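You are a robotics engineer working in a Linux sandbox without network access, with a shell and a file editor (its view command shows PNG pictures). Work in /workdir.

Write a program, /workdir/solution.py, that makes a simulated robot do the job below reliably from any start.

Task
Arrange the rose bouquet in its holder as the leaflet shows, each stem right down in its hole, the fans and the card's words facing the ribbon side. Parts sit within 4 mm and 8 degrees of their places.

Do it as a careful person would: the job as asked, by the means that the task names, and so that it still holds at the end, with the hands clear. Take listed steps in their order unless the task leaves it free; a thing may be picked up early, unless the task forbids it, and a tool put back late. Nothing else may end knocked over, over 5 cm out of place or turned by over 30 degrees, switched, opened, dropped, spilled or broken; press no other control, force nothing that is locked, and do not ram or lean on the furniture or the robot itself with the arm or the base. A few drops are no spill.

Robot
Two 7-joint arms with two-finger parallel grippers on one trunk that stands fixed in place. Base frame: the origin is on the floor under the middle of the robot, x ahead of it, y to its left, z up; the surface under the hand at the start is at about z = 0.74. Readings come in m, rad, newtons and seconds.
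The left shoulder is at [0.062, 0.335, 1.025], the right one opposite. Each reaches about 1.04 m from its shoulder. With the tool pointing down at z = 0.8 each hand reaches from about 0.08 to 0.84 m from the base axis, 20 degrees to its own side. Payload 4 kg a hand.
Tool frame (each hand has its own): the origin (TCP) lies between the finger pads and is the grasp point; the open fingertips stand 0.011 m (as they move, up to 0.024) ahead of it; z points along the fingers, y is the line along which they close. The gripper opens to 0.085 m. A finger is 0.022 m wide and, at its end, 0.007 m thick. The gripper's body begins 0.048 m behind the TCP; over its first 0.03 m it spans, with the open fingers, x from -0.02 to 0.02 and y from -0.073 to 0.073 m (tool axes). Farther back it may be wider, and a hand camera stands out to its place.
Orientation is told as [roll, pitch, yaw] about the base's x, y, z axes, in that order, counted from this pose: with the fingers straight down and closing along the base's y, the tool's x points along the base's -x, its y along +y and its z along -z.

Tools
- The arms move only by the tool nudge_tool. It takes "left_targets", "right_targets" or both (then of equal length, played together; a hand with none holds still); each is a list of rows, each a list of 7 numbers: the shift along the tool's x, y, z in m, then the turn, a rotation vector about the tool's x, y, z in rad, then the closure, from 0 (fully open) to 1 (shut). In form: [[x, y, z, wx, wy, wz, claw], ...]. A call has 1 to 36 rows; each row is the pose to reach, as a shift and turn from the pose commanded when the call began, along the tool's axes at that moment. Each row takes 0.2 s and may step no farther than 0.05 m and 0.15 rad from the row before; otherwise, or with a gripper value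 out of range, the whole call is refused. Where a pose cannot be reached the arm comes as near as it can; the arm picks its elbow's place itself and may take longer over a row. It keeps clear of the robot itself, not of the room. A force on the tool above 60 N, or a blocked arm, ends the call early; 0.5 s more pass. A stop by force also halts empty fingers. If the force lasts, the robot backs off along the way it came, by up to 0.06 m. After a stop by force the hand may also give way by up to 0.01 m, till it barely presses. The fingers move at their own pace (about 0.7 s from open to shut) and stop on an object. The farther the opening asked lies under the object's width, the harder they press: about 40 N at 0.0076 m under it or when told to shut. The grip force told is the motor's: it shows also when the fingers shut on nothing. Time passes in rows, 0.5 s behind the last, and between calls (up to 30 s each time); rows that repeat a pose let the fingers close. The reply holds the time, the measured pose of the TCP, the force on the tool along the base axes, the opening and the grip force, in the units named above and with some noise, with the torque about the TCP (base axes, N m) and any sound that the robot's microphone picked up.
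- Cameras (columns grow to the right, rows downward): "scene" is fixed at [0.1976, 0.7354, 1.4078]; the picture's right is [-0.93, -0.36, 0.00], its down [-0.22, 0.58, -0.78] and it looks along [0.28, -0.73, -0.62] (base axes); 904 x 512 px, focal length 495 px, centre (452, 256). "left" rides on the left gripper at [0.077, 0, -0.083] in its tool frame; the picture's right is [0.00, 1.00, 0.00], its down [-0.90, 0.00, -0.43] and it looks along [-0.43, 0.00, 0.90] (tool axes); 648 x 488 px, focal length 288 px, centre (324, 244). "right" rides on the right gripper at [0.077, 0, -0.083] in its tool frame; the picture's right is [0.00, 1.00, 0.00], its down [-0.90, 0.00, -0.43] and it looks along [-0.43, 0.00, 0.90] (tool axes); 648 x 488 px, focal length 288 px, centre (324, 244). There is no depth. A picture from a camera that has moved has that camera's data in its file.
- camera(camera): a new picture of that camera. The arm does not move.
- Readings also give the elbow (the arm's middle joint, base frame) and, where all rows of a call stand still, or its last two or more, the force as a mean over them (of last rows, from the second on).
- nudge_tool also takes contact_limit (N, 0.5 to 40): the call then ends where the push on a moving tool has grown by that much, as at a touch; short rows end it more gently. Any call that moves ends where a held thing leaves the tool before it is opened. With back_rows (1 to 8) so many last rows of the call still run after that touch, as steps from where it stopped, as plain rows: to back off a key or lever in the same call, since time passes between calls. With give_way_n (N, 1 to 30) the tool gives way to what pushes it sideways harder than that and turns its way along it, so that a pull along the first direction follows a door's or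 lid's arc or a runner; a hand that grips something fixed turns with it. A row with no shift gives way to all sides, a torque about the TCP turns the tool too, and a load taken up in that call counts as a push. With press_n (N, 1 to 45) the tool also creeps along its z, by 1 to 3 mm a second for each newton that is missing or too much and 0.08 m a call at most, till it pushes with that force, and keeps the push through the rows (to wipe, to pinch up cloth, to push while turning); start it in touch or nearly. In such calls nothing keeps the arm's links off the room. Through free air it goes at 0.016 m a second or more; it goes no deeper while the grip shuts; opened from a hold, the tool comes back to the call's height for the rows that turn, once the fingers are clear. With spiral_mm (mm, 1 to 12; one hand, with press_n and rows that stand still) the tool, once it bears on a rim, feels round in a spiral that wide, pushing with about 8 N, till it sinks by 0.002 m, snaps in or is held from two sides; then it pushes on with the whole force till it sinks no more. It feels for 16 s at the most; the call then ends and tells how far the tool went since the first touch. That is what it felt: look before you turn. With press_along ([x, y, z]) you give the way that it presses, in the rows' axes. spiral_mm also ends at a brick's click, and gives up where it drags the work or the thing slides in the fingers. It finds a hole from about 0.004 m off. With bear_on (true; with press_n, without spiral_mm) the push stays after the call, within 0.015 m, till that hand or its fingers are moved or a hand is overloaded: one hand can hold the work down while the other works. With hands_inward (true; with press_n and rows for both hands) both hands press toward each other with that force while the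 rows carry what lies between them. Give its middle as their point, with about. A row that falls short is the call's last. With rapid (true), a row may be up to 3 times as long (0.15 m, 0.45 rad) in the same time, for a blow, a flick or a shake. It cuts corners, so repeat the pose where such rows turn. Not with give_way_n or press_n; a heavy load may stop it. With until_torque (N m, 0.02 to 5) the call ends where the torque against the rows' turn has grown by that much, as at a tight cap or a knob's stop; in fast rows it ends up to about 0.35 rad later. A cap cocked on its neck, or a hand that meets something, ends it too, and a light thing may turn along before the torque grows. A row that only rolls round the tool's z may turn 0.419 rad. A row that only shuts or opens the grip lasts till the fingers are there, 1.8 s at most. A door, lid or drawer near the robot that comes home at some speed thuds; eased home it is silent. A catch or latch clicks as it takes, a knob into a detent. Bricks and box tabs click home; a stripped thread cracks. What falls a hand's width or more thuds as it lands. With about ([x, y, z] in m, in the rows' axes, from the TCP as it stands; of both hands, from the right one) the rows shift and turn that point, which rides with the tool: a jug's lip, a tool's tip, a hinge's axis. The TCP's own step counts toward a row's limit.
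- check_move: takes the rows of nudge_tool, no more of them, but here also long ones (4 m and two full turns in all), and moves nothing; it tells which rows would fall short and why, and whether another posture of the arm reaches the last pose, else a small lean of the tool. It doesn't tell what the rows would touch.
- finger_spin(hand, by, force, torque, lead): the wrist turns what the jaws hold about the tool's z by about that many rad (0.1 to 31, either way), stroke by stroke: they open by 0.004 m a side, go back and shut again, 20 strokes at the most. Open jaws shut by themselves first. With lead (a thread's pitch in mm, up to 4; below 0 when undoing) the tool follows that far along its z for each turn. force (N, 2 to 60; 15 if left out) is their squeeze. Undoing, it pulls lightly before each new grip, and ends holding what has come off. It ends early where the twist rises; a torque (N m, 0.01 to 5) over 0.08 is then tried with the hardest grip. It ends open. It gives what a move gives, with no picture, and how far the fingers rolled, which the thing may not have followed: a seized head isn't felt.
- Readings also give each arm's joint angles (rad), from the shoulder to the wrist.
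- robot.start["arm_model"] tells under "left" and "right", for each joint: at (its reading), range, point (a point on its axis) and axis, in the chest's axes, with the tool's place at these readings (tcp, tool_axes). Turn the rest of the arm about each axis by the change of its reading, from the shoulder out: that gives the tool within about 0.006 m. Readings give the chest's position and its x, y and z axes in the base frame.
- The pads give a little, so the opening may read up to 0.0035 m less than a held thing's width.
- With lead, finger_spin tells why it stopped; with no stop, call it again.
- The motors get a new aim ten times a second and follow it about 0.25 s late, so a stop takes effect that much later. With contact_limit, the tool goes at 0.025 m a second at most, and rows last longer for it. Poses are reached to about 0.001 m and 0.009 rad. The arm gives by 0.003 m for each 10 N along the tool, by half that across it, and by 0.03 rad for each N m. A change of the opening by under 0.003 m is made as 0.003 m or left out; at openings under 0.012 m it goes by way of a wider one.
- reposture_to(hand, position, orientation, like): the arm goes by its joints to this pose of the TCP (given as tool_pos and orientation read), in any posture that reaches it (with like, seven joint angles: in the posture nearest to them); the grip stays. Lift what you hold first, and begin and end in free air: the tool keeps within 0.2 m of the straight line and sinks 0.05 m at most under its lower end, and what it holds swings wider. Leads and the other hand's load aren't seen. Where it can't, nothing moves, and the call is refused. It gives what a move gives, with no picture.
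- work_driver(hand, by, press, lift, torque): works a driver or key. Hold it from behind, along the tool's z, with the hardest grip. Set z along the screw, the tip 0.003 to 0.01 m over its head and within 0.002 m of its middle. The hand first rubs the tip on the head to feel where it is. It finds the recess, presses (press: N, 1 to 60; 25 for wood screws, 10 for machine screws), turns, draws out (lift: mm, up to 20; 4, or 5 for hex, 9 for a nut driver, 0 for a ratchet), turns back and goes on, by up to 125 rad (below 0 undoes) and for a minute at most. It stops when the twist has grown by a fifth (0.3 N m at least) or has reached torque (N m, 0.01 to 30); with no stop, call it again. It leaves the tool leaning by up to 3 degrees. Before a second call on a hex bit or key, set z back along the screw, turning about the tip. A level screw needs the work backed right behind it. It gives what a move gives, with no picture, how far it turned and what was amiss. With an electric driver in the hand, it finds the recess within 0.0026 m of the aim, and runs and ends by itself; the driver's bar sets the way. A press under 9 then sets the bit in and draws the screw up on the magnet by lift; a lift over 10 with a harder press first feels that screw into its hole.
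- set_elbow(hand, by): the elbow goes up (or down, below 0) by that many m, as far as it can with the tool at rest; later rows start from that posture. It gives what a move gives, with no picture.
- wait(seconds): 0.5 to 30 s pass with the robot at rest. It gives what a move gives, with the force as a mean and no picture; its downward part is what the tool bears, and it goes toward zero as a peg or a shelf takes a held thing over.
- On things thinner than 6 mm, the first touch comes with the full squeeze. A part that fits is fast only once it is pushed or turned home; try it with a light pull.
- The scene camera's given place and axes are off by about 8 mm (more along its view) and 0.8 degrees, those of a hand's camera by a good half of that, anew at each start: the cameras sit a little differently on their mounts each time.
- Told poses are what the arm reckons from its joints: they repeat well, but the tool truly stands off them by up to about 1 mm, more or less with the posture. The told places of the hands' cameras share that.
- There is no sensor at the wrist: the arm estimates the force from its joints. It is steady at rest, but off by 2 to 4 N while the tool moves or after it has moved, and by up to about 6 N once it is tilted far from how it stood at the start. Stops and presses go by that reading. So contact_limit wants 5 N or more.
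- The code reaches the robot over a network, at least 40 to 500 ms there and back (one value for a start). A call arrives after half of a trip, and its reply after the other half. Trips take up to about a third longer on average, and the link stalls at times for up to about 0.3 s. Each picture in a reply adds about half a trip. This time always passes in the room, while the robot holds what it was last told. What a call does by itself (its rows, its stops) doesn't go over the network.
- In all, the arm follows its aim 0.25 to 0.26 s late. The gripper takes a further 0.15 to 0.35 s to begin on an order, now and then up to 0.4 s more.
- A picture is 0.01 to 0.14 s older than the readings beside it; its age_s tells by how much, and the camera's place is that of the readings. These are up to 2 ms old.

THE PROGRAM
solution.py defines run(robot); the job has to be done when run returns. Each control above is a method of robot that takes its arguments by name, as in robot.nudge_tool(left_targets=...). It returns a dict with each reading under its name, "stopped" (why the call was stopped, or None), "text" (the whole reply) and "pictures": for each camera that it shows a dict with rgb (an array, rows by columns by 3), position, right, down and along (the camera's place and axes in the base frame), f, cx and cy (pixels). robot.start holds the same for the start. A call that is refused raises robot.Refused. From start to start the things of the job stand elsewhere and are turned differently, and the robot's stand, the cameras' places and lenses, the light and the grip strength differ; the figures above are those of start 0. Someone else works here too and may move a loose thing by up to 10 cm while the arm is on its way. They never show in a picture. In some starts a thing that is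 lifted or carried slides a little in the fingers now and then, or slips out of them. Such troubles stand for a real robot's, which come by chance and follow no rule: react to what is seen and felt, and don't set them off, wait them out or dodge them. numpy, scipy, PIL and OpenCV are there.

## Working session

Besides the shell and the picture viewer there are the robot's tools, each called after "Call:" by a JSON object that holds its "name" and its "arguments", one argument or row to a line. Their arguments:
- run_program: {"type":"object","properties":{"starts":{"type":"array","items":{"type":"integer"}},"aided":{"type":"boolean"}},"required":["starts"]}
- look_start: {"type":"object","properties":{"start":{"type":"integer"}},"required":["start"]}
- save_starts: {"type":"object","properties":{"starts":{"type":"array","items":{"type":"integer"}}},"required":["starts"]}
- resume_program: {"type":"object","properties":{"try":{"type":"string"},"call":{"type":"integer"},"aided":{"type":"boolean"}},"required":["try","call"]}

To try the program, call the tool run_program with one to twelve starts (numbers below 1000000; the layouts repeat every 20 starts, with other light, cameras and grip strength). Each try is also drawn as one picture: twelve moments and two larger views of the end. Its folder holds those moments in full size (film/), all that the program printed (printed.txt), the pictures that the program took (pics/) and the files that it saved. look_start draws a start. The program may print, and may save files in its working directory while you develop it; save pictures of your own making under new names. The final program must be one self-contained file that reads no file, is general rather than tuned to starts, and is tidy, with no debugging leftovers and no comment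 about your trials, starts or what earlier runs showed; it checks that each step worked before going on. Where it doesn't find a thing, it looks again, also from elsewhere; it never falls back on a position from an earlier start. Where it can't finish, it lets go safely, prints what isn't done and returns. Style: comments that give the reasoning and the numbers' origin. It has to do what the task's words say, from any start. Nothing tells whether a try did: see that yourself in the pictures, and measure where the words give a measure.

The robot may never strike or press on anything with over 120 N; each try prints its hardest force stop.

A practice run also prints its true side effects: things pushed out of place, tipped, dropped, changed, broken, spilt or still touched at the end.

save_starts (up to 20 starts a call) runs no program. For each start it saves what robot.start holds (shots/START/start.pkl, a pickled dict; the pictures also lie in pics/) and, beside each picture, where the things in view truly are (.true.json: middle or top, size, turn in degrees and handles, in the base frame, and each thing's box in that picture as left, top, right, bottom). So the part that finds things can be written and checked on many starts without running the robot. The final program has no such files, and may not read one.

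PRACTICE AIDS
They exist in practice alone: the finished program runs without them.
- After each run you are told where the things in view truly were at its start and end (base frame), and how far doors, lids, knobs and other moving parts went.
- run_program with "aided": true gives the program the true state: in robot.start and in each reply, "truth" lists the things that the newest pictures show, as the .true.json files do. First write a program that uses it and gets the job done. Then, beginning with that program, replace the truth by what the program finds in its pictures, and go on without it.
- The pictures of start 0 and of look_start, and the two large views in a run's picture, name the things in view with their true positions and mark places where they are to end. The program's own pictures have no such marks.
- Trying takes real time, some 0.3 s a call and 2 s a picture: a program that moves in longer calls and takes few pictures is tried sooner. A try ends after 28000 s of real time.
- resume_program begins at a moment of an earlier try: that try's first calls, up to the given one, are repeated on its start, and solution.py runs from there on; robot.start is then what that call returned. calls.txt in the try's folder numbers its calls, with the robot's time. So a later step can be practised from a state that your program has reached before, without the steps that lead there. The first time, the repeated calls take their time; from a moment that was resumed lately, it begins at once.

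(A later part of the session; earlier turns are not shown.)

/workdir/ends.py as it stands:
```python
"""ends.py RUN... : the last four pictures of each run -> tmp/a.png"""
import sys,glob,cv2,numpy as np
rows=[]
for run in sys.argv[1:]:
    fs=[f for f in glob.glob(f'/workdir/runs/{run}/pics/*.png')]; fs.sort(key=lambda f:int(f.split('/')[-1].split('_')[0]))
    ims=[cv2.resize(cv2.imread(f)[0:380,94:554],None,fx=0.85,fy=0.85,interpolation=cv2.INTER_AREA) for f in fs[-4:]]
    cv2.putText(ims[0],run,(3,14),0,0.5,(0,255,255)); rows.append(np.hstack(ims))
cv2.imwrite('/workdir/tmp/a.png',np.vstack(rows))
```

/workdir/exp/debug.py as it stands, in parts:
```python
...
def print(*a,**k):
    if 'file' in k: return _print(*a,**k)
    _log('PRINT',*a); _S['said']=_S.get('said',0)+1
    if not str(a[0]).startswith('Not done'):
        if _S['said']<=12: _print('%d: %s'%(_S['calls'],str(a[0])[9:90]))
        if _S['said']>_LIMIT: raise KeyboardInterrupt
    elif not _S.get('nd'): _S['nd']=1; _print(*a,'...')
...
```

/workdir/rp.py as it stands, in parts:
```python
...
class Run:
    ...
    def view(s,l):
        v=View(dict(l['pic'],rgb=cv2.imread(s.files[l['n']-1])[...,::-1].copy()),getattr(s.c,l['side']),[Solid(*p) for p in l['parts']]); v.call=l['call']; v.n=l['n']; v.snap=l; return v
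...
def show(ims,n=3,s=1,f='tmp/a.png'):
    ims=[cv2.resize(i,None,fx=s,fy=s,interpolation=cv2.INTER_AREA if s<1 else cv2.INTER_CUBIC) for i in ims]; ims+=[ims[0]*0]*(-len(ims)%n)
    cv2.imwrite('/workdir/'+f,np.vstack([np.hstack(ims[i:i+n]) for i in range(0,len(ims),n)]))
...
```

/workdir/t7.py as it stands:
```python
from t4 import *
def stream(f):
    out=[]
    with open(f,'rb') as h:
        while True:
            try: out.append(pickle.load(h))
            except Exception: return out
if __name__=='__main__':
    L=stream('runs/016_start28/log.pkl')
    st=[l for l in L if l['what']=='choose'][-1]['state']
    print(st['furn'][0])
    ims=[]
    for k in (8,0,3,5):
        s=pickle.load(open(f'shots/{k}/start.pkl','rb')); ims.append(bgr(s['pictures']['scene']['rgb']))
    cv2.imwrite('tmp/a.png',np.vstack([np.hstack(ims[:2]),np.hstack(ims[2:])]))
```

Call:
{"name": "run_program", "arguments": {
  "starts": [174,175,176,188,148,155]
}}

```text
start 174: the program ran to its end; ended at 3021 s after 1690 calls; force stops 0; side effects: none; picture: runs/036_start174/film.png
truly, at the start (base frame, m): bouquet holder middle [0.481, 0.008, 0.775], turned -89.0 degrees; low foam strip middle [0.326, 0.237, 0.77], turned 83.0 degrees; medium foam strip middle [0.413, 0.315, 0.78], turned -90.0 degrees; tall foam strip middle [0.487, 0.316, 0.79], turned -90.0 degrees; short rose middle [0.356, -0.181, 0.766], turned 108.0 degrees; short rose middle [0.35, -0.28, 0.802], turned -90.0 degrees; short rose middle [0.35, -0.358, 0.802], turned -90.0 degrees; short rose middle [0.461, -0.142, 0.756], turned -58.0 degrees; short rose middle [0.427, -0.28, 0.802], turned -90.0 degrees; short rose middle [0.453, -0.413, 0.756], turned -82.0 degrees; short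 rose middle [0.504, -0.2, 0.802], turned -90.0 degrees; short rose middle [0.503, -0.278, 0.802], turned -90.0 degrees; short rose middle [0.522, -0.399, 0.768], turned 149.0 degrees; eucalyptus sprig middle [0.659, -0.213, 0.755], turned 29.0 degrees; eucalyptus sprig middle [0.682, -0.377, 0.755], turned 165.0 degrees; card pick middle [0.576, -0.36, 0.828], turned -90.0 degrees
truly, at the end (base frame, m): bouquet holder middle [0.481, 0.009, 0.775], turned -89.0 degrees; low foam strip middle [0.424, 0.009, 0.768], turned 91.0 degrees; medium foam strip middle [0.473, 0.009, 0.778], turned -89.0 degrees; tall foam strip middle [0.522, 0.01, 0.788], turned -89.0 degrees; short rose middle [0.424, 0.06, 0.808], turned -142.0 degrees; short rose middle [0.423, -0.041, 0.808], turned -69.0 degrees; short rose middle [0.423, 0.008, 0.808], turned -30.0 degrees; short rose middle [0.472, 0.034, 0.828], turned 63.0 degrees; short rose middle [0.472, -0.015, 0.828], turned -36.0 degrees; short rose middle [0.522, -0.038, 0.848], turned 127.0 degrees; short rose middle [0.473, -0.07, 0.828], turned -107.0 degrees; short rose middle [0.473, 0.089, 0.828], turned -53.0 degrees; short rose middle [0.52, 0.057, 0.848], turned 85.0 degrees; eucalyptus sprig middle [0.521, -0.078, 0.873], turned -53.0 degrees; eucalyptus sprig middle [0.523, 0.098, 0.873], turned -151.0 degrees; card pick middle [0.523, 0.007, 0.874], turned -89.0 degrees
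1009: the eucalyptus sprig is no longer in the right hand
1246: the part in the rack did not go down
1267: the part in the rack can't be set in as it is held
1559: the fan in socket 1 did not go down
real 1988 cpu 486 pics 317

start 175: the program ran to its end; ended at 2594 s after 1516 calls; force stops 0; side effects: none; picture: runs/036_start175/film.png
truly, at the start (base frame, m): bouquet holder middle [0.534, 0.081, 0.775], turned -98.0 degrees; low foam strip middle [0.413, 0.363, 0.77], turned -91.0 degrees; medium foam strip middle [0.487, 0.362, 0.78], turned -91.0 degrees; tall foam strip middle [0.561, 0.361, 0.79], turned -91.0 degrees; short rose middle [0.336, -0.121, 0.755], turned 61.0 degrees; short rose middle [0.4, -0.23, 0.802], turned -90.0 degrees; short rose middle [0.389, -0.33, 0.77], turned -79.0 degrees; short rose middle [0.533, -0.105, 0.756], turned 130.0 degrees; short rose middle [0.473, -0.23, 0.802], turned -90.0 degrees; short rose middle [0.509, -0.232, 0.786], turned -54.0 degrees; short rose middle [0.598, -0.091, 0.756], turned -166.0 degrees; short rose middle [0.591, -0.265, 0.764], turned 176.0 degrees; short rose middle [0.512, -0.442, 0.755], turned 13.0 degrees; eucalyptus sprig middle [0.68, -0.111, 0.755], turned 4.0 degrees; eucalyptus sprig middle [0.692, -0.283, 0.755], turned 164.0 degrees; card pick middle [0.626, -0.31, 0.828], turned -90.0 degrees
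truly, at the end (base frame, m): bouquet holder middle [0.534, 0.081, 0.775], turned -98.0 degrees; low foam strip middle [0.476, 0.087, 0.768], turned 82.0 degrees; medium foam strip middle [0.525, 0.081, 0.778], turned 82.0 degrees; tall foam strip middle [0.574, 0.074, 0.788], turned -97.0 degrees; short rose middle [0.47, 0.034, 0.808], turned -77.0 degrees; short rose middle [0.484, 0.14, 0.808], turned -47.0 degrees; short rose middle [0.526, 0.106, 0.828], turned -133.0 degrees; short rose middle [0.521, 0.054, 0.828], turned 102.0 degrees; short rose middle [0.477, 0.088, 0.808], turned -49.0 degrees; short rose middle [0.513, 0.005, 0.828], turned 41.0 degrees; short rose middle [0.567, 0.03, 0.848], turned -82.0 degrees; short rose middle [0.581, 0.121, 0.848], turned 112.0 degrees; short rose middle [0.536, 0.159, 0.828], turned 122.0 degrees; eucalyptus sprig middle [0.56, -0.012, 0.873], turned 91.0 degrees; eucalyptus sprig middle [0.588, 0.165, 0.873], turned -111.0 degrees; card pick middle [0.576, 0.076, 0.874], turned -97.0 degrees
168: the medium strip is no longer where it was seen
real 1660 cpu 362 pics 281

start 176: the program ran to its end; ended at 2405 s after 1422 calls; force stops 0; side effects: none; picture: runs/036_start176/film.png
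truly, at the start (base frame, m): bouquet holder middle [0.528, -0.013, 0.775], turned -89.0 degrees; low foam strip middle [0.382, 0.217, 0.77], turned 83.0 degrees; medium foam strip middle [0.459, 0.266, 0.78], turned -97.0 degrees; tall foam strip middle [0.546, 0.297, 0.79], turned 89.0 degrees; short rose middle [0.428, -0.229, 0.768], turned 102.0 degrees; short rose middle [0.4, -0.33, 0.802], turned -90.0 degrees; short rose middle [0.471, -0.539, 0.755], turned -82.0 degrees; short rose middle [0.467, -0.169, 0.755], turned -8.0 degrees; short rose middle [0.477, -0.33, 0.802], turned -90.0 degrees; short rose middle [0.477, -0.408, 0.802], turned -90.0 degrees; short rose middle [0.587, -0.193, 0.756], turned -30.0 degrees; short rose middle [0.553, -0.328, 0.802], turned -90.0 degrees; short rose middle [0.542, -0.459, 0.758], turned -124.0 degrees; eucalyptus sprig middle [0.638, -0.199, 0.755], turned 136.0 degrees; eucalyptus sprig middle [0.632, -0.328, 0.827], turned -90.0 degrees; card pick middle [0.626, -0.41, 0.828], turned -90.0 degrees
truly, at the end (base frame, m): bouquet holder middle [0.528, -0.013, 0.775], turned -89.0 degrees; low foam strip middle [0.47, -0.016, 0.768], turned 91.0 degrees; medium foam strip middle [0.519, -0.015, 0.778], turned -89.0 degrees; tall foam strip middle [0.568, -0.014, 0.788], turned -89.0 degrees; short rose middle [0.469, 0.037, 0.808], turned -176.0 degrees; short rose middle [0.472, -0.069, 0.808], turned -62.0 degrees; short rose middle [0.52, 0.013, 0.828], turned -110.0 degrees; short rose middle [0.52, -0.04, 0.828], turned -95.0 degrees; short rose middle [0.472, -0.016, 0.808], turned -31.0 degrees; short rose middle [0.522, -0.092, 0.828], turned -68.0 degrees; short rose middle [0.57, -0.061,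 0.848], turned -53.0 degrees; short rose middle [0.516, 0.064, 0.828], turned -49.0 degrees; short rose middle [0.566, 0.031, 0.848], turned 56.0 degrees; eucalyptus sprig middle [0.569, 0.074, 0.873], turned -172.0 degrees; eucalyptus sprig middle [0.572, -0.102, 0.873], turned -68.0 degrees; card pick middle [0.567, -0.012, 0.874], turned -89.0 degrees
real 1540 cpu 307 pics 264

start 188: the program ran to its end; ended at 3488 s after 2296 calls; force stops 0; side effects: none; picture: runs/036_start188/film.png
truly, at the start (base frame, m): bouquet holder middle [0.46, 0.063, 0.775], turned 10.0 degrees; low foam strip middle [0.343, 0.34, 0.77], turned -90.0 degrees; medium foam strip middle [0.417, 0.341, 0.78], turned -90.0 degrees; tall foam strip middle [0.491, 0.342, 0.79], turned -90.0 degrees; short rose middle [0.306, -0.166, 0.755], turned 21.0 degrees; short rose middle [0.353, -0.277, 0.802], turned -84.0 degrees; short rose middle [0.361, -0.354, 0.802], turned -84.0 degrees; short rose middle [0.369, -0.064, 0.756], turned 86.0 degrees; short rose middle [0.43, -0.269, 0.802], turned -84.0 degrees; short rose middle [0.437, -0.347, 0.802], turned -84.0 degrees; short rose middle [0.501, -0.185, 0.802], turned -84.0 degrees; short rose middle [0.51, -0.259, 0.802], turned -81.0 degrees; short rose middle [0.531, -0.27, 0.805], turned -59.0 degrees; eucalyptus sprig middle [0.58, -0.175, 0.827], turned -84.0 degrees; eucalyptus sprig middle [0.587, -0.253, 0.827], turned -84.0 degrees; card pick middle [0.59, -0.332, 0.828], turned -84.0 degrees
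truly, at the end (base frame, m): bouquet holder middle [0.46, 0.063, 0.775], turned 10.0 degrees; low foam strip middle [0.469, 0.008, 0.768], turned -170.0 degrees; medium foam strip middle [0.46, 0.056, 0.778], turned 10.0 degrees; tall foam strip middle [0.454, 0.105, 0.788], turned 10.0 degrees; short rose middle [0.419, -0.002, 0.808], turned 10.0 degrees; short rose middle [0.519, 0.018, 0.808], turned -59.0 degrees; short rose middle [0.47, 0.01, 0.808], turned -41.0 degrees; short rose middle [0.487, 0.062, 0.828], turned -45.0 degrees; short rose middle [0.436, 0.051, 0.828], turned 64.0 degrees; short rose middle [0.407, 0.098, 0.848], turned 7.0 degrees; short rose middle [0.385, 0.042, 0.828], turned -18.0 degrees; short rose middle [0.539, 0.071, 0.828], turned -44.0 degrees; short rose middle [0.501, 0.114, 0.848], turned -133.0 degrees; eucalyptus sprig middle [0.363, 0.087, 0.873], turned -46.0 degrees; eucalyptus sprig middle [0.541, 0.122, 0.873], turned -30.0 degrees; card pick middle [0.453, 0.106, 0.874], turned 9.0 degrees
164: the left arm was stopped on its way: stopped in row 14 (left hand): the held thin
271: no part for the medium strip can be gripped
340: no part for the medium strip can be gripped
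406: no part for the medium strip can be gripped
475: no part for the medium strip can be gripped
537: no part for the medium strip can be gripped
605: no part for the medium strip can be gripped
673: no part for the medium strip can be gripped
741: no part for the medium strip can be gripped
812: no part for the medium strip can be gripped
1316: the part in the rack can't be set in as it is held
1533: the red rose in hole 1 of the middle row did not go down
real 2179 cpu 456 pics 500

start 148: the program ran to its end; ended at 2376 s after 1477 calls; force stops 0; side effects: none; picture: runs/036_start148/film.png
truly, at the start (base frame, m): bouquet holder middle [0.46, 0.063, 0.775], turned 10.0 degrees; low foam strip middle [0.343, 0.341, 0.77], turned -89.0 degrees; medium foam strip middle [0.417, 0.341, 0.78], turned -89.0 degrees; tall foam strip middle [0.491, 0.342, 0.79], turned -89.0 degrees; short rose middle [0.306, -0.166, 0.755], turned 21.0 degrees; short rose middle [0.353, -0.277, 0.802], turned -84.0 degrees; short rose middle [0.361, -0.354, 0.802], turned -84.0 degrees; short rose middle [0.369, -0.063, 0.756], turned 86.0 degrees; short rose middle [0.43, -0.269, 0.802], turned -84.0 degrees; short rose middle [0.438, -0.347, 0.802], turned -84.0 degrees; short rose middle [0.501, -0.185, 0.802], turned -84.0 degrees; short rose middle [0.51, -0.259, 0.802], turned -81.0 degrees; short rose middle [0.531, -0.27, 0.805], turned -59.0 degrees; eucalyptus sprig middle [0.58, -0.175, 0.827], turned -84.0 degrees; eucalyptus sprig middle [0.587, -0.253, 0.827], turned -84.0 degrees; card pick middle [0.59, -0.332, 0.828], turned -84.0 degrees
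truly, at the end (base frame, m): bouquet holder middle [0.46, 0.063, 0.775], turned 10.0 degrees; low foam strip middle [0.468, 0.008, 0.768], turned -171.0 degrees; medium foam strip middle [0.46, 0.056, 0.778], turned -170.0 degrees; tall foam strip middle [0.453, 0.105, 0.788], turned 10.0 degrees; short rose middle [0.418, -0.002, 0.808], turned -120.0 degrees; short rose middle [0.521, 0.017, 0.808], turned -49.0 degrees; short rose middle [0.469, 0.009, 0.808], turned -38.0 degrees; short rose middle [0.487, 0.06, 0.828], turned -25.0 degrees; short rose middle [0.435, 0.053, 0.828], turned 57.0 degrees; short rose middle [0.497, 0.111, 0.848], turned 1.0 degrees; short rose middle [0.384, 0.045, 0.828], turned -18.0 degrees; short rose middle [0.538, 0.071, 0.828], turned -65.0 degrees; short rose middle [0.409, 0.099, 0.848], turned -136.0 degrees; eucalyptus sprig middle [0.367, 0.093, 0.873], turned -44.0 degrees; eucalyptus sprig middle [0.544, 0.122, 0.873], turned -77.0 degrees; card pick middle [0.454, 0.103, 0.874], turned 9.0 degrees
547: the stem of the red rose is not to be seen in the hand
576: the red rose in hole 4 of the middle row did not go down
958: no part for the red rose in hole 2 of the back row is to be seen
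real 1513 cpu 275 pics 287

start 155: the program ran to its end; ended at 3644 s after 1911 calls; force stops 0; side effects: none; picture: runs/036_start155/film.png
truly, at the start (base frame, m): bouquet holder middle [0.534, 0.081, 0.775], turned -98.0 degrees; low foam strip middle [0.413, 0.363, 0.77], turned -91.0 degrees; medium foam strip middle [0.487, 0.362, 0.78], turned -91.0 degrees; tall foam strip middle [0.561, 0.361, 0.79], turned -91.0 degrees; short rose middle [0.336, -0.121, 0.755], turned 61.0 degrees; short rose middle [0.4, -0.23, 0.802], turned -90.0 degrees; short rose middle [0.389, -0.33, 0.77], turned -79.0 degrees; short rose middle [0.533, -0.105, 0.756], turned 130.0 degrees; short rose middle [0.473, -0.23, 0.802], turned -90.0 degrees; short rose middle [0.509, -0.232, 0.786], turned -54.0 degrees; short rose middle [0.598, -0.091, 0.756], turned -166.0 degrees; short rose middle [0.591, -0.265, 0.764], turned 176.0 degrees; short rose middle [0.512, -0.442, 0.755], turned 13.0 degrees; eucalyptus sprig middle [0.68, -0.111, 0.755], turned 4.0 degrees; eucalyptus sprig middle [0.692, -0.283, 0.755], turned 164.0 degrees; card pick middle [0.626, -0.31, 0.828], turned -90.0 degrees
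truly, at the end (base frame, m): bouquet holder middle [0.534, 0.082, 0.775], turned -98.0 degrees; low foam strip middle [0.477, 0.091, 0.768], turned 82.0 degrees; medium foam strip middle [0.525, 0.083, 0.778], turned 82.0 degrees; tall foam strip middle [0.575, 0.075, 0.788], turned -98.0 degrees; short rose middle [0.482, 0.141, 0.808], turned -97.0 degrees; short rose middle [0.469, 0.041, 0.808], turned -70.0 degrees; short rose middle [0.527, 0.108, 0.828], turned -132.0 degrees; short rose middle [0.521, 0.059, 0.828], turned 162.0 degrees; short rose middle [0.478, 0.089, 0.808], turned -66.0 degrees; short rose middle [0.516, 0.005, 0.828], turned 46.0 degrees; short rose middle [0.58, 0.119, 0.848], turned -41.0 degrees; short rose middle [0.568, 0.031, 0.848], turned 105.0 degrees; short rose middle [0.535, 0.162, 0.828], turned 171.0 degrees; eucalyptus sprig middle [0.56, -0.016, 0.873], turned 128.0 degrees; eucalyptus sprig middle [0.585, 0.167, 0.873], turned -83.0 degrees; card pick middle [0.577, 0.073, 0.874], turned -98.0 degrees
1216: the fingers shut to 0 mm on the eucalyptus sprig
1246: the fingers shut to 0 mm on the eucalyptus sprig
1273: the fingers shut to 0 mm on the eucalyptus sprig
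1386: the eucalyptus sprig is no longer in the right hand
1851: the fan in socket 2 did not go down
real 2506 cpu 759 pics 362
```

```bash
cd /workdir && python3 ends.py 036_start174 036_start175 036_start176 036_start188 036_start148 036_start155; cat tr.sh cond.sh; grep -c "blocked\|leant" runs/036_*/trace.txt; sh cond.sh 036_start188 140 960 190 | head -70
```

```text
#!/bin/bash
# tr.sh RUN from to : trace lines between two call numbers
awk -v a=$2 -v b=$3 '{ if ($1 ~ /^[0-9]+$/) c=$1; if (c>=a && c<=b) print }' runs/$1/trace.txt | sed 's/   */ /g' | grep -v repos | sed "s/stopped in row/STOP/; s/(.* hand): the force on the tool changed.*//" | cut -c1-${4:-170}
#!/bin/bash
bash tr.sh $1 ${2:-0} ${3:-9999} 200 | grep -E "< choose|PRINT|INDUCED|< lay_down|> seat|moved True|GAVE|< gauge|NO ROUTE" | sed -E 's/^([0-9]+) [0-9.]+ /\1 /; s/\[[0-9.]+s\]//; s/< choose/C/; s/PRINT Setback:/!!/' | cut -c1-${4:-150}
runs/036_start148/trace.txt:0
runs/036_start155/trace.txt:0
runs/036_start174/trace.txt:0
runs/036_start175/trace.txt:0
runs/036_start176/trace.txt:0
runs/036_start188/trace.txt:0
 151 212.5 C left mediu@[0.417 0.343 0.779] t0 s0.92 slant 0 w0.044 cost 0.1 -> medium strip 
 162 230.1 < gauge_strip tip [ 0.2 0. -2.2] tilt [-0.2 0. ] mediu@[0.417 0.342 0.847] t0 s0.00 
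 162 230.1 > seat medium strip goal [0.4622 0.0566 0.81 ]
 164 234.3 !! the left arm was stopped on its way: STOP 14 (left hand): the held thing left the tool; the commanded pose is now the measured one
 238 301.9 C right white@[ 0.367 -0.061 0.757] t83 s0.89 slant -90 w0.041 cost 2.8 -> LAY 
 252 328.3 C right white@[ 0.367 -0.062 0.758] t83 s0.93 slant -75 w0.041 cost 2.6 -> LAY 
 271 367.7 < lay_down white@[ 0.521 -0.525 0.755] t80 s1.00 
 271 367.7 C None 
 271 367.7 !! no part for the medium strip can be gripped
 340 430.9 C None 
 340 430.9 !! no part for the medium strip can be gripped
 406 499.3 C None 
 406 499.3 !! no part for the medium strip can be gripped
 475 571.8 C None 
 475 571.8 !! no part for the medium strip can be gripped
 537 636.3 C None 
 537 636.3 !! no part for the medium strip can be gripped
 605 711.1 C None 
 605 711.1 !! no part for the medium strip can be gripped
 673 782.0 C None 
 673 782.0 !! no part for the medium strip can be gripped
 741 853.5 C None 
 741 853.5 !! no part for the medium strip can be gripped
 812 928.6 C None 
 812 928.6 !! no part for the medium strip can be gripped
 883 1005.9 C left mediu@[0.471 0.076 0.789] t94 s0.86 slant -90 w0.064 cost 9.7 -> LAY 
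 898 1030.9 C left mediu@[0.471 0.078 0.792] t93 s0.88 slant -90 w0.064 cost 6.8 -> LAY 
 914 1070.8 < lay_down mediu@[0.461 0.616 0.844] t90 s1.00 
 914 1070.8 C left mediu@[0.461 0.616 0.844] t90 s1.00 slant 15 w0.044 cost 0.5 -> medium strip 
 944 1109.1 C left mediu@[0.433 0.612 0.84 ] t90 s0.88 slant 90 w0.064 cost 11.2 -> LAY 
 944 1109.1 C left mediu@[0.433 0.612 0.84 ] t90 s0.88 slant 90 w0.064 cost 11.2 -> LAY 
 960 1145.6 < lay_down mediu@[0.461 0.616 0.844] t90 s1.00 
 960 1145.6 C left mediu@[0.461 0.616 0.844] t90 s1.00 slant 15 w0.044 cost 0.5 -> medium strip 
```

View /workdir/tmp/a.png

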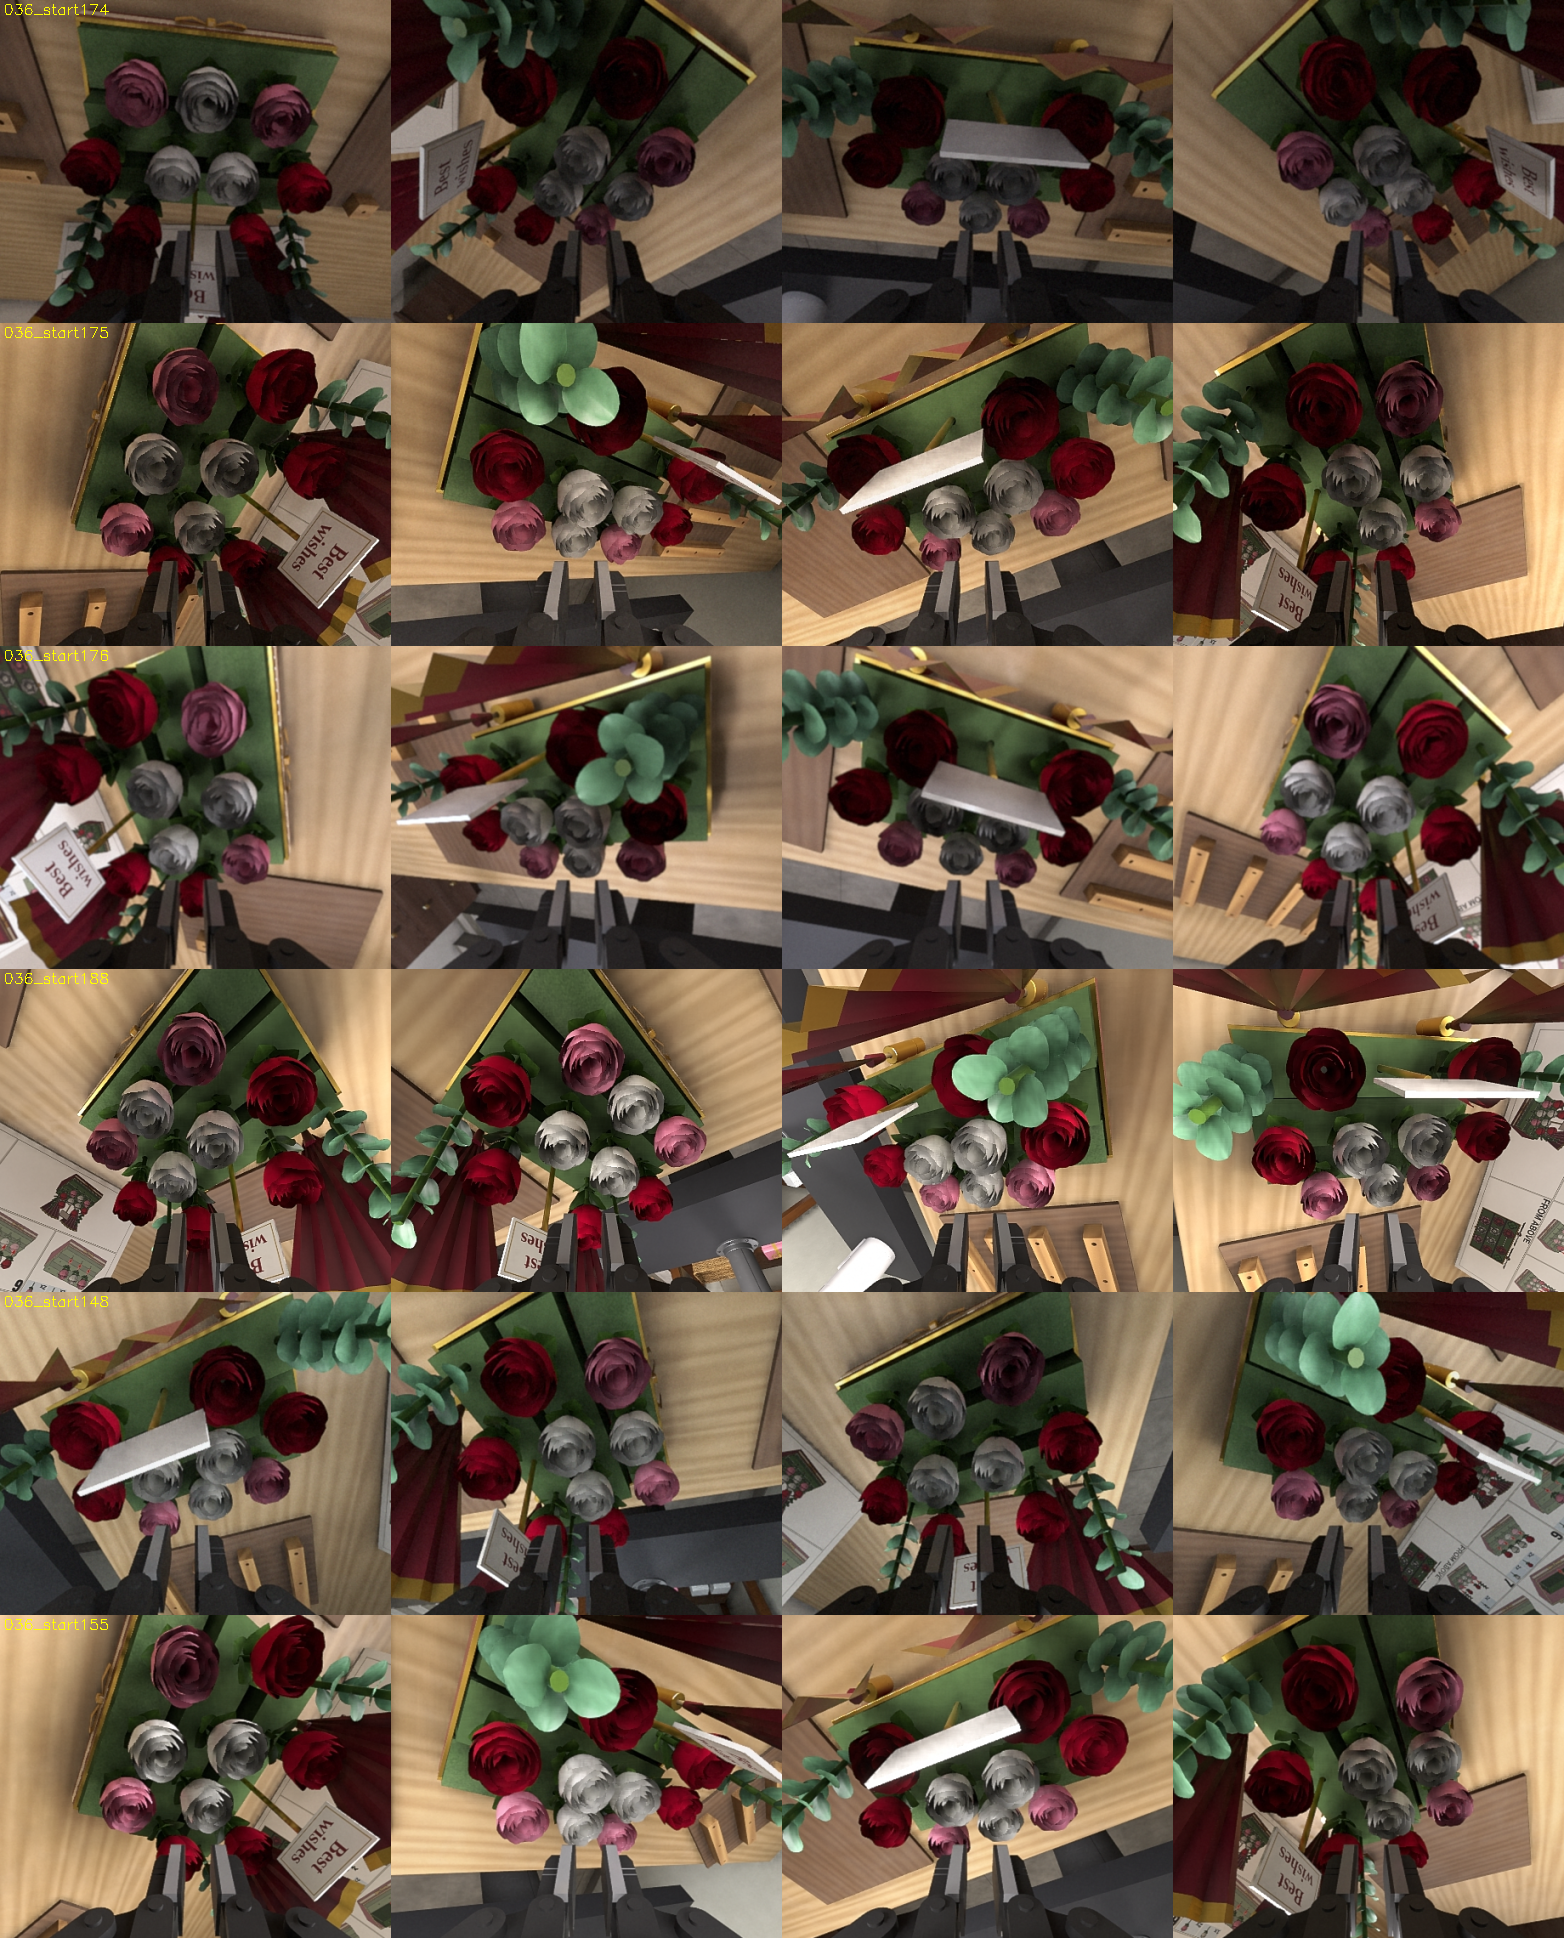

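```bash
cd /workdir && bash tr.sh 036_start188 160 900 200 | grep -i "mediu\|low s\|holder moved True" | head -30; python3 - <<'EOF'
from rp import *
r=Run('036_start188')
cs=[c for c in r.snaps if 860<c<905]; print(cs)
ims=[]
for c in cs[-8:]:
    v=r.view(r.snaps[c]); ims.append(bgr(v.rgb))
show(ims,4,0.6)
EOF
```

```text
 162 230.1 < gauge_strip tip [ 0.2 0. -2.2] tilt [-0.2 0. ] mediu@[0.417 0.342 0.847] t0 s0.00 [0.1s]
 162 230.1 > seat medium strip goal [0.4622 0.0566 0.81 ]
 NEW mediu@[0.47 0.079 0.782] t85 s0.82 [5.3s]
 271 367.7 PRINT Setback: no part for the medium strip can be gripped
 NEW mediu@[0.472 0.08 0.781] t96 s0.84 [4.8s]
 340 430.9 PRINT Setback: no part for the medium strip can be gripped
 NEW mediu@[0.47 0.08 0.782] t84 s0.80 [4.6s]
 406 499.3 PRINT Setback: no part for the medium strip can be gripped
 NEW mediu@[0.47 0.079 0.782] t94 s0.86 [4.6s]
 475 571.8 PRINT Setback: no part for the medium strip can be gripped
 NEW mediu@[0.47 0.079 0.781] t95 s0.78 [5.1s]
 537 636.3 PRINT Setback: no part for the medium strip can be gripped
 NEW mediu@[0.471 0.08 0.784] t94 s0.83 [4.6s]
 605 711.1 PRINT Setback: no part for the medium strip can be gripped
 NEW mediu@[0.471 0.08 0.783] t86 s0.83 [4.5s]
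 673 782.0 PRINT Setback: no part for the medium strip can be gripped
 NEW mediu@[0.471 0.079 0.784] t93 s0.79 [4.1s]
 741 853.5 PRINT Setback: no part for the medium strip can be gripped
 NEW mediu@[0.471 0.079 0.784] t93 s0.83 [4.8s]
 812 928.6 PRINT Setback: no part for the medium strip can be gripped
 NEW mediu@[0.471 0.076 0.789] t94 s0.86 [4.9s]
 883 1005.9 < choose left mediu@[0.471 0.076 0.789] t94 s0.86 slant -90 w0.064 cost 9.7 -> LAY [0.5s]
 883 1005.9 > look_closely left mediu@[0.471 0.076 0.789] t94 s0.86
 NEW mediu@[0.471 0.078 0.792] t93 s0.88 [0.7s]
 898 1030.9 < choose left mediu@[0.471 0.078 0.792] t93 s0.88 slant -90 w0.064 cost 6.8 -> LAY [0.6s]
 898 1030.9 > pick medium strip [0.5217 0.0906 0.8255]
[865, 868, 871, 874, 877, 883, 886, 889, 895, 898, 903]
```

View /workdir/tmp/a.png

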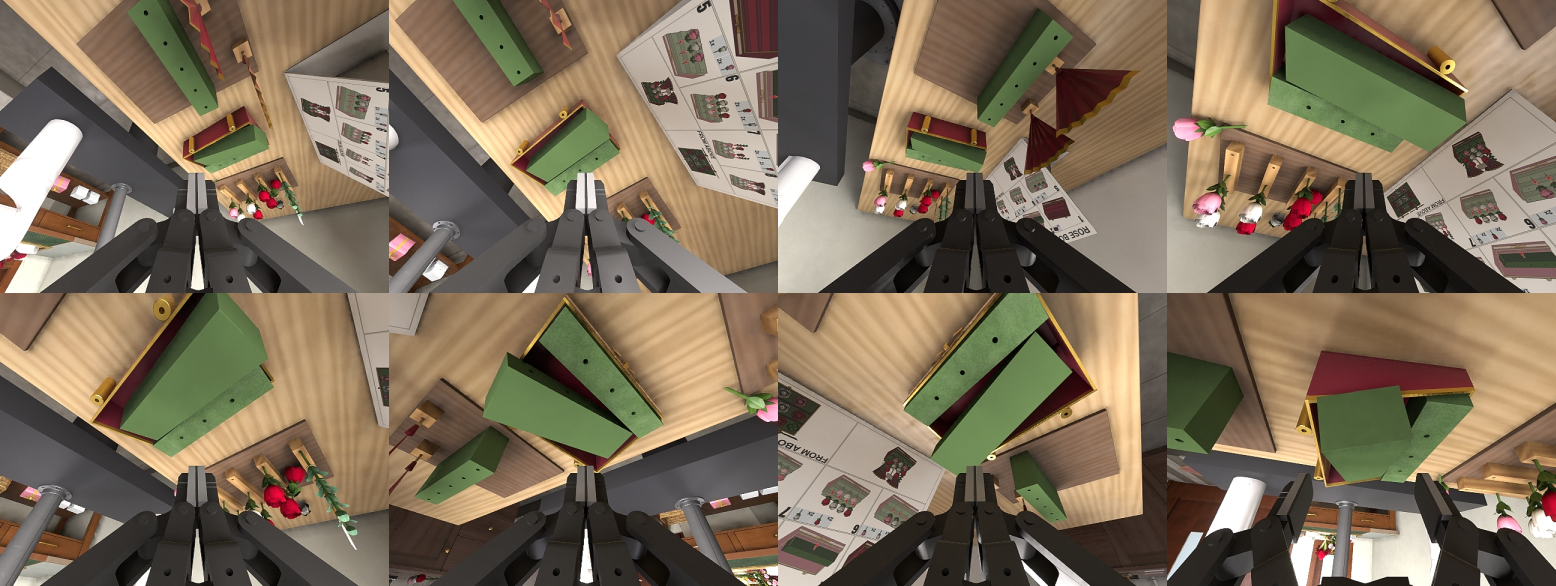

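```bash
cd /workdir; wc -l src/*.py; grep -n "def " src/j_job.py src/g_cell.py src/f_scene.py
```

```text
   160 src/a_base.py
   107 src/b_view.py
   326 src/c_arm.py
   358 src/d_things.py
   560 src/e_survey.py
   258 src/f_scene.py
   116 src/g_cell.py
   377 src/h_plan.py
   167 src/i_hands.py
   198 src/j_job.py
  2627 total
src/j_job.py:26:    def __init__(self, robot):
src/j_job.py:36:    def loaded(self):
src/j_job.py:39:    def survey_table(self):
src/j_job.py:55:    def inspect(self, arm, slot, slope=73 * DEG, count=3):
src/j_job.py:74:    def look_closely(self, arm, part):
src/j_job.py:87:    def next_plan(self):
src/j_job.py:113:    def take_next(self):
src/j_job.py:123:    def deliver(self, arm):
src/j_job.py:152:    def step(self):
src/j_job.py:167:    def take_note(self, fault):
src/j_job.py:173:    def finish(self):
src/j_job.py:185:    def do(self):
src/j_job.py:197:def run(robot):
src/g_cell.py:14:    def __init__(self, robot):
src/g_cell.py:19:    def other(self, arm):
src/g_cell.py:22:    def resting_posture(self, arm):
src/g_cell.py:27:    def unfold(self):
src/g_cell.py:33:    def reach(self, arm, goal, make_way=True):
src/g_cell.py:45:    def travel(self, arm, goal, make_way=True):
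src/g_cell.py:50:    def rest(self, arm):
src/g_cell.py:54:    def begin(self, arm, visit):
src/g_cell.py:59:    def snap(self, arm):
src/g_cell.py:65:    def viewpoint(self, arm, target, azimuth, slope, distance, solids):
src/g_cell.py:87:    def round_about(self, arm, target, slope, distance, count):
src/g_cell.py:96:    def look(self, arm, sights):
src/g_cell.py:111:def overview(middle, phase=0.0):
src/f_scene.py:16:    def __init__(self):
src/f_scene.py:22:    def parts(self):
src/f_scene.py:25:    def open_slots(self):
src/f_scene.py:28:    def next_slots(self, kind=None):
src/f_scene.py:33:    def open_holes(self):
src/f_scene.py:36:    def solids(self, *without):
src/f_scene.py:42:    def base(self, slot):
src/f_scene.py:45:    def missing(self):
src/f_scene.py:50:    def goal(self, slot):
src/f_scene.py:54:    def heads(self, without=None):
src/f_scene.py:57:    def find_furniture(self, views):
src/f_scene.py:76:    def survey(self, views):
src/f_scene.py:84:    def put(self, base, place):
src/f_scene.py:92:    def looks(self, base):
src/f_scene.py:102:    def moved(self, survey, base):
src/f_scene.py:116:    def follow(self, survey, base):
src/f_scene.py:123:    def board_holes(self, kind=None):
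src/f_scene.py:128:    def parking(self, kind):
src/f_scene.py:133:    def measure_holes(self, survey):
src/f_scene.py:157:    def fills(self, part, slot):
src/f_scene.py:164:    def check_slot(self, survey, slot, seen):
src/f_scene.py:182:    def still_there(self, part, view):
src/f_scene.py:187:    def take_stock(self, survey, wanted, kinds=None):
src/f_scene.py:217:    def seek(self, survey, missing, foam_holes):
src/f_scene.py:221:        def take(part, faint=False):
```

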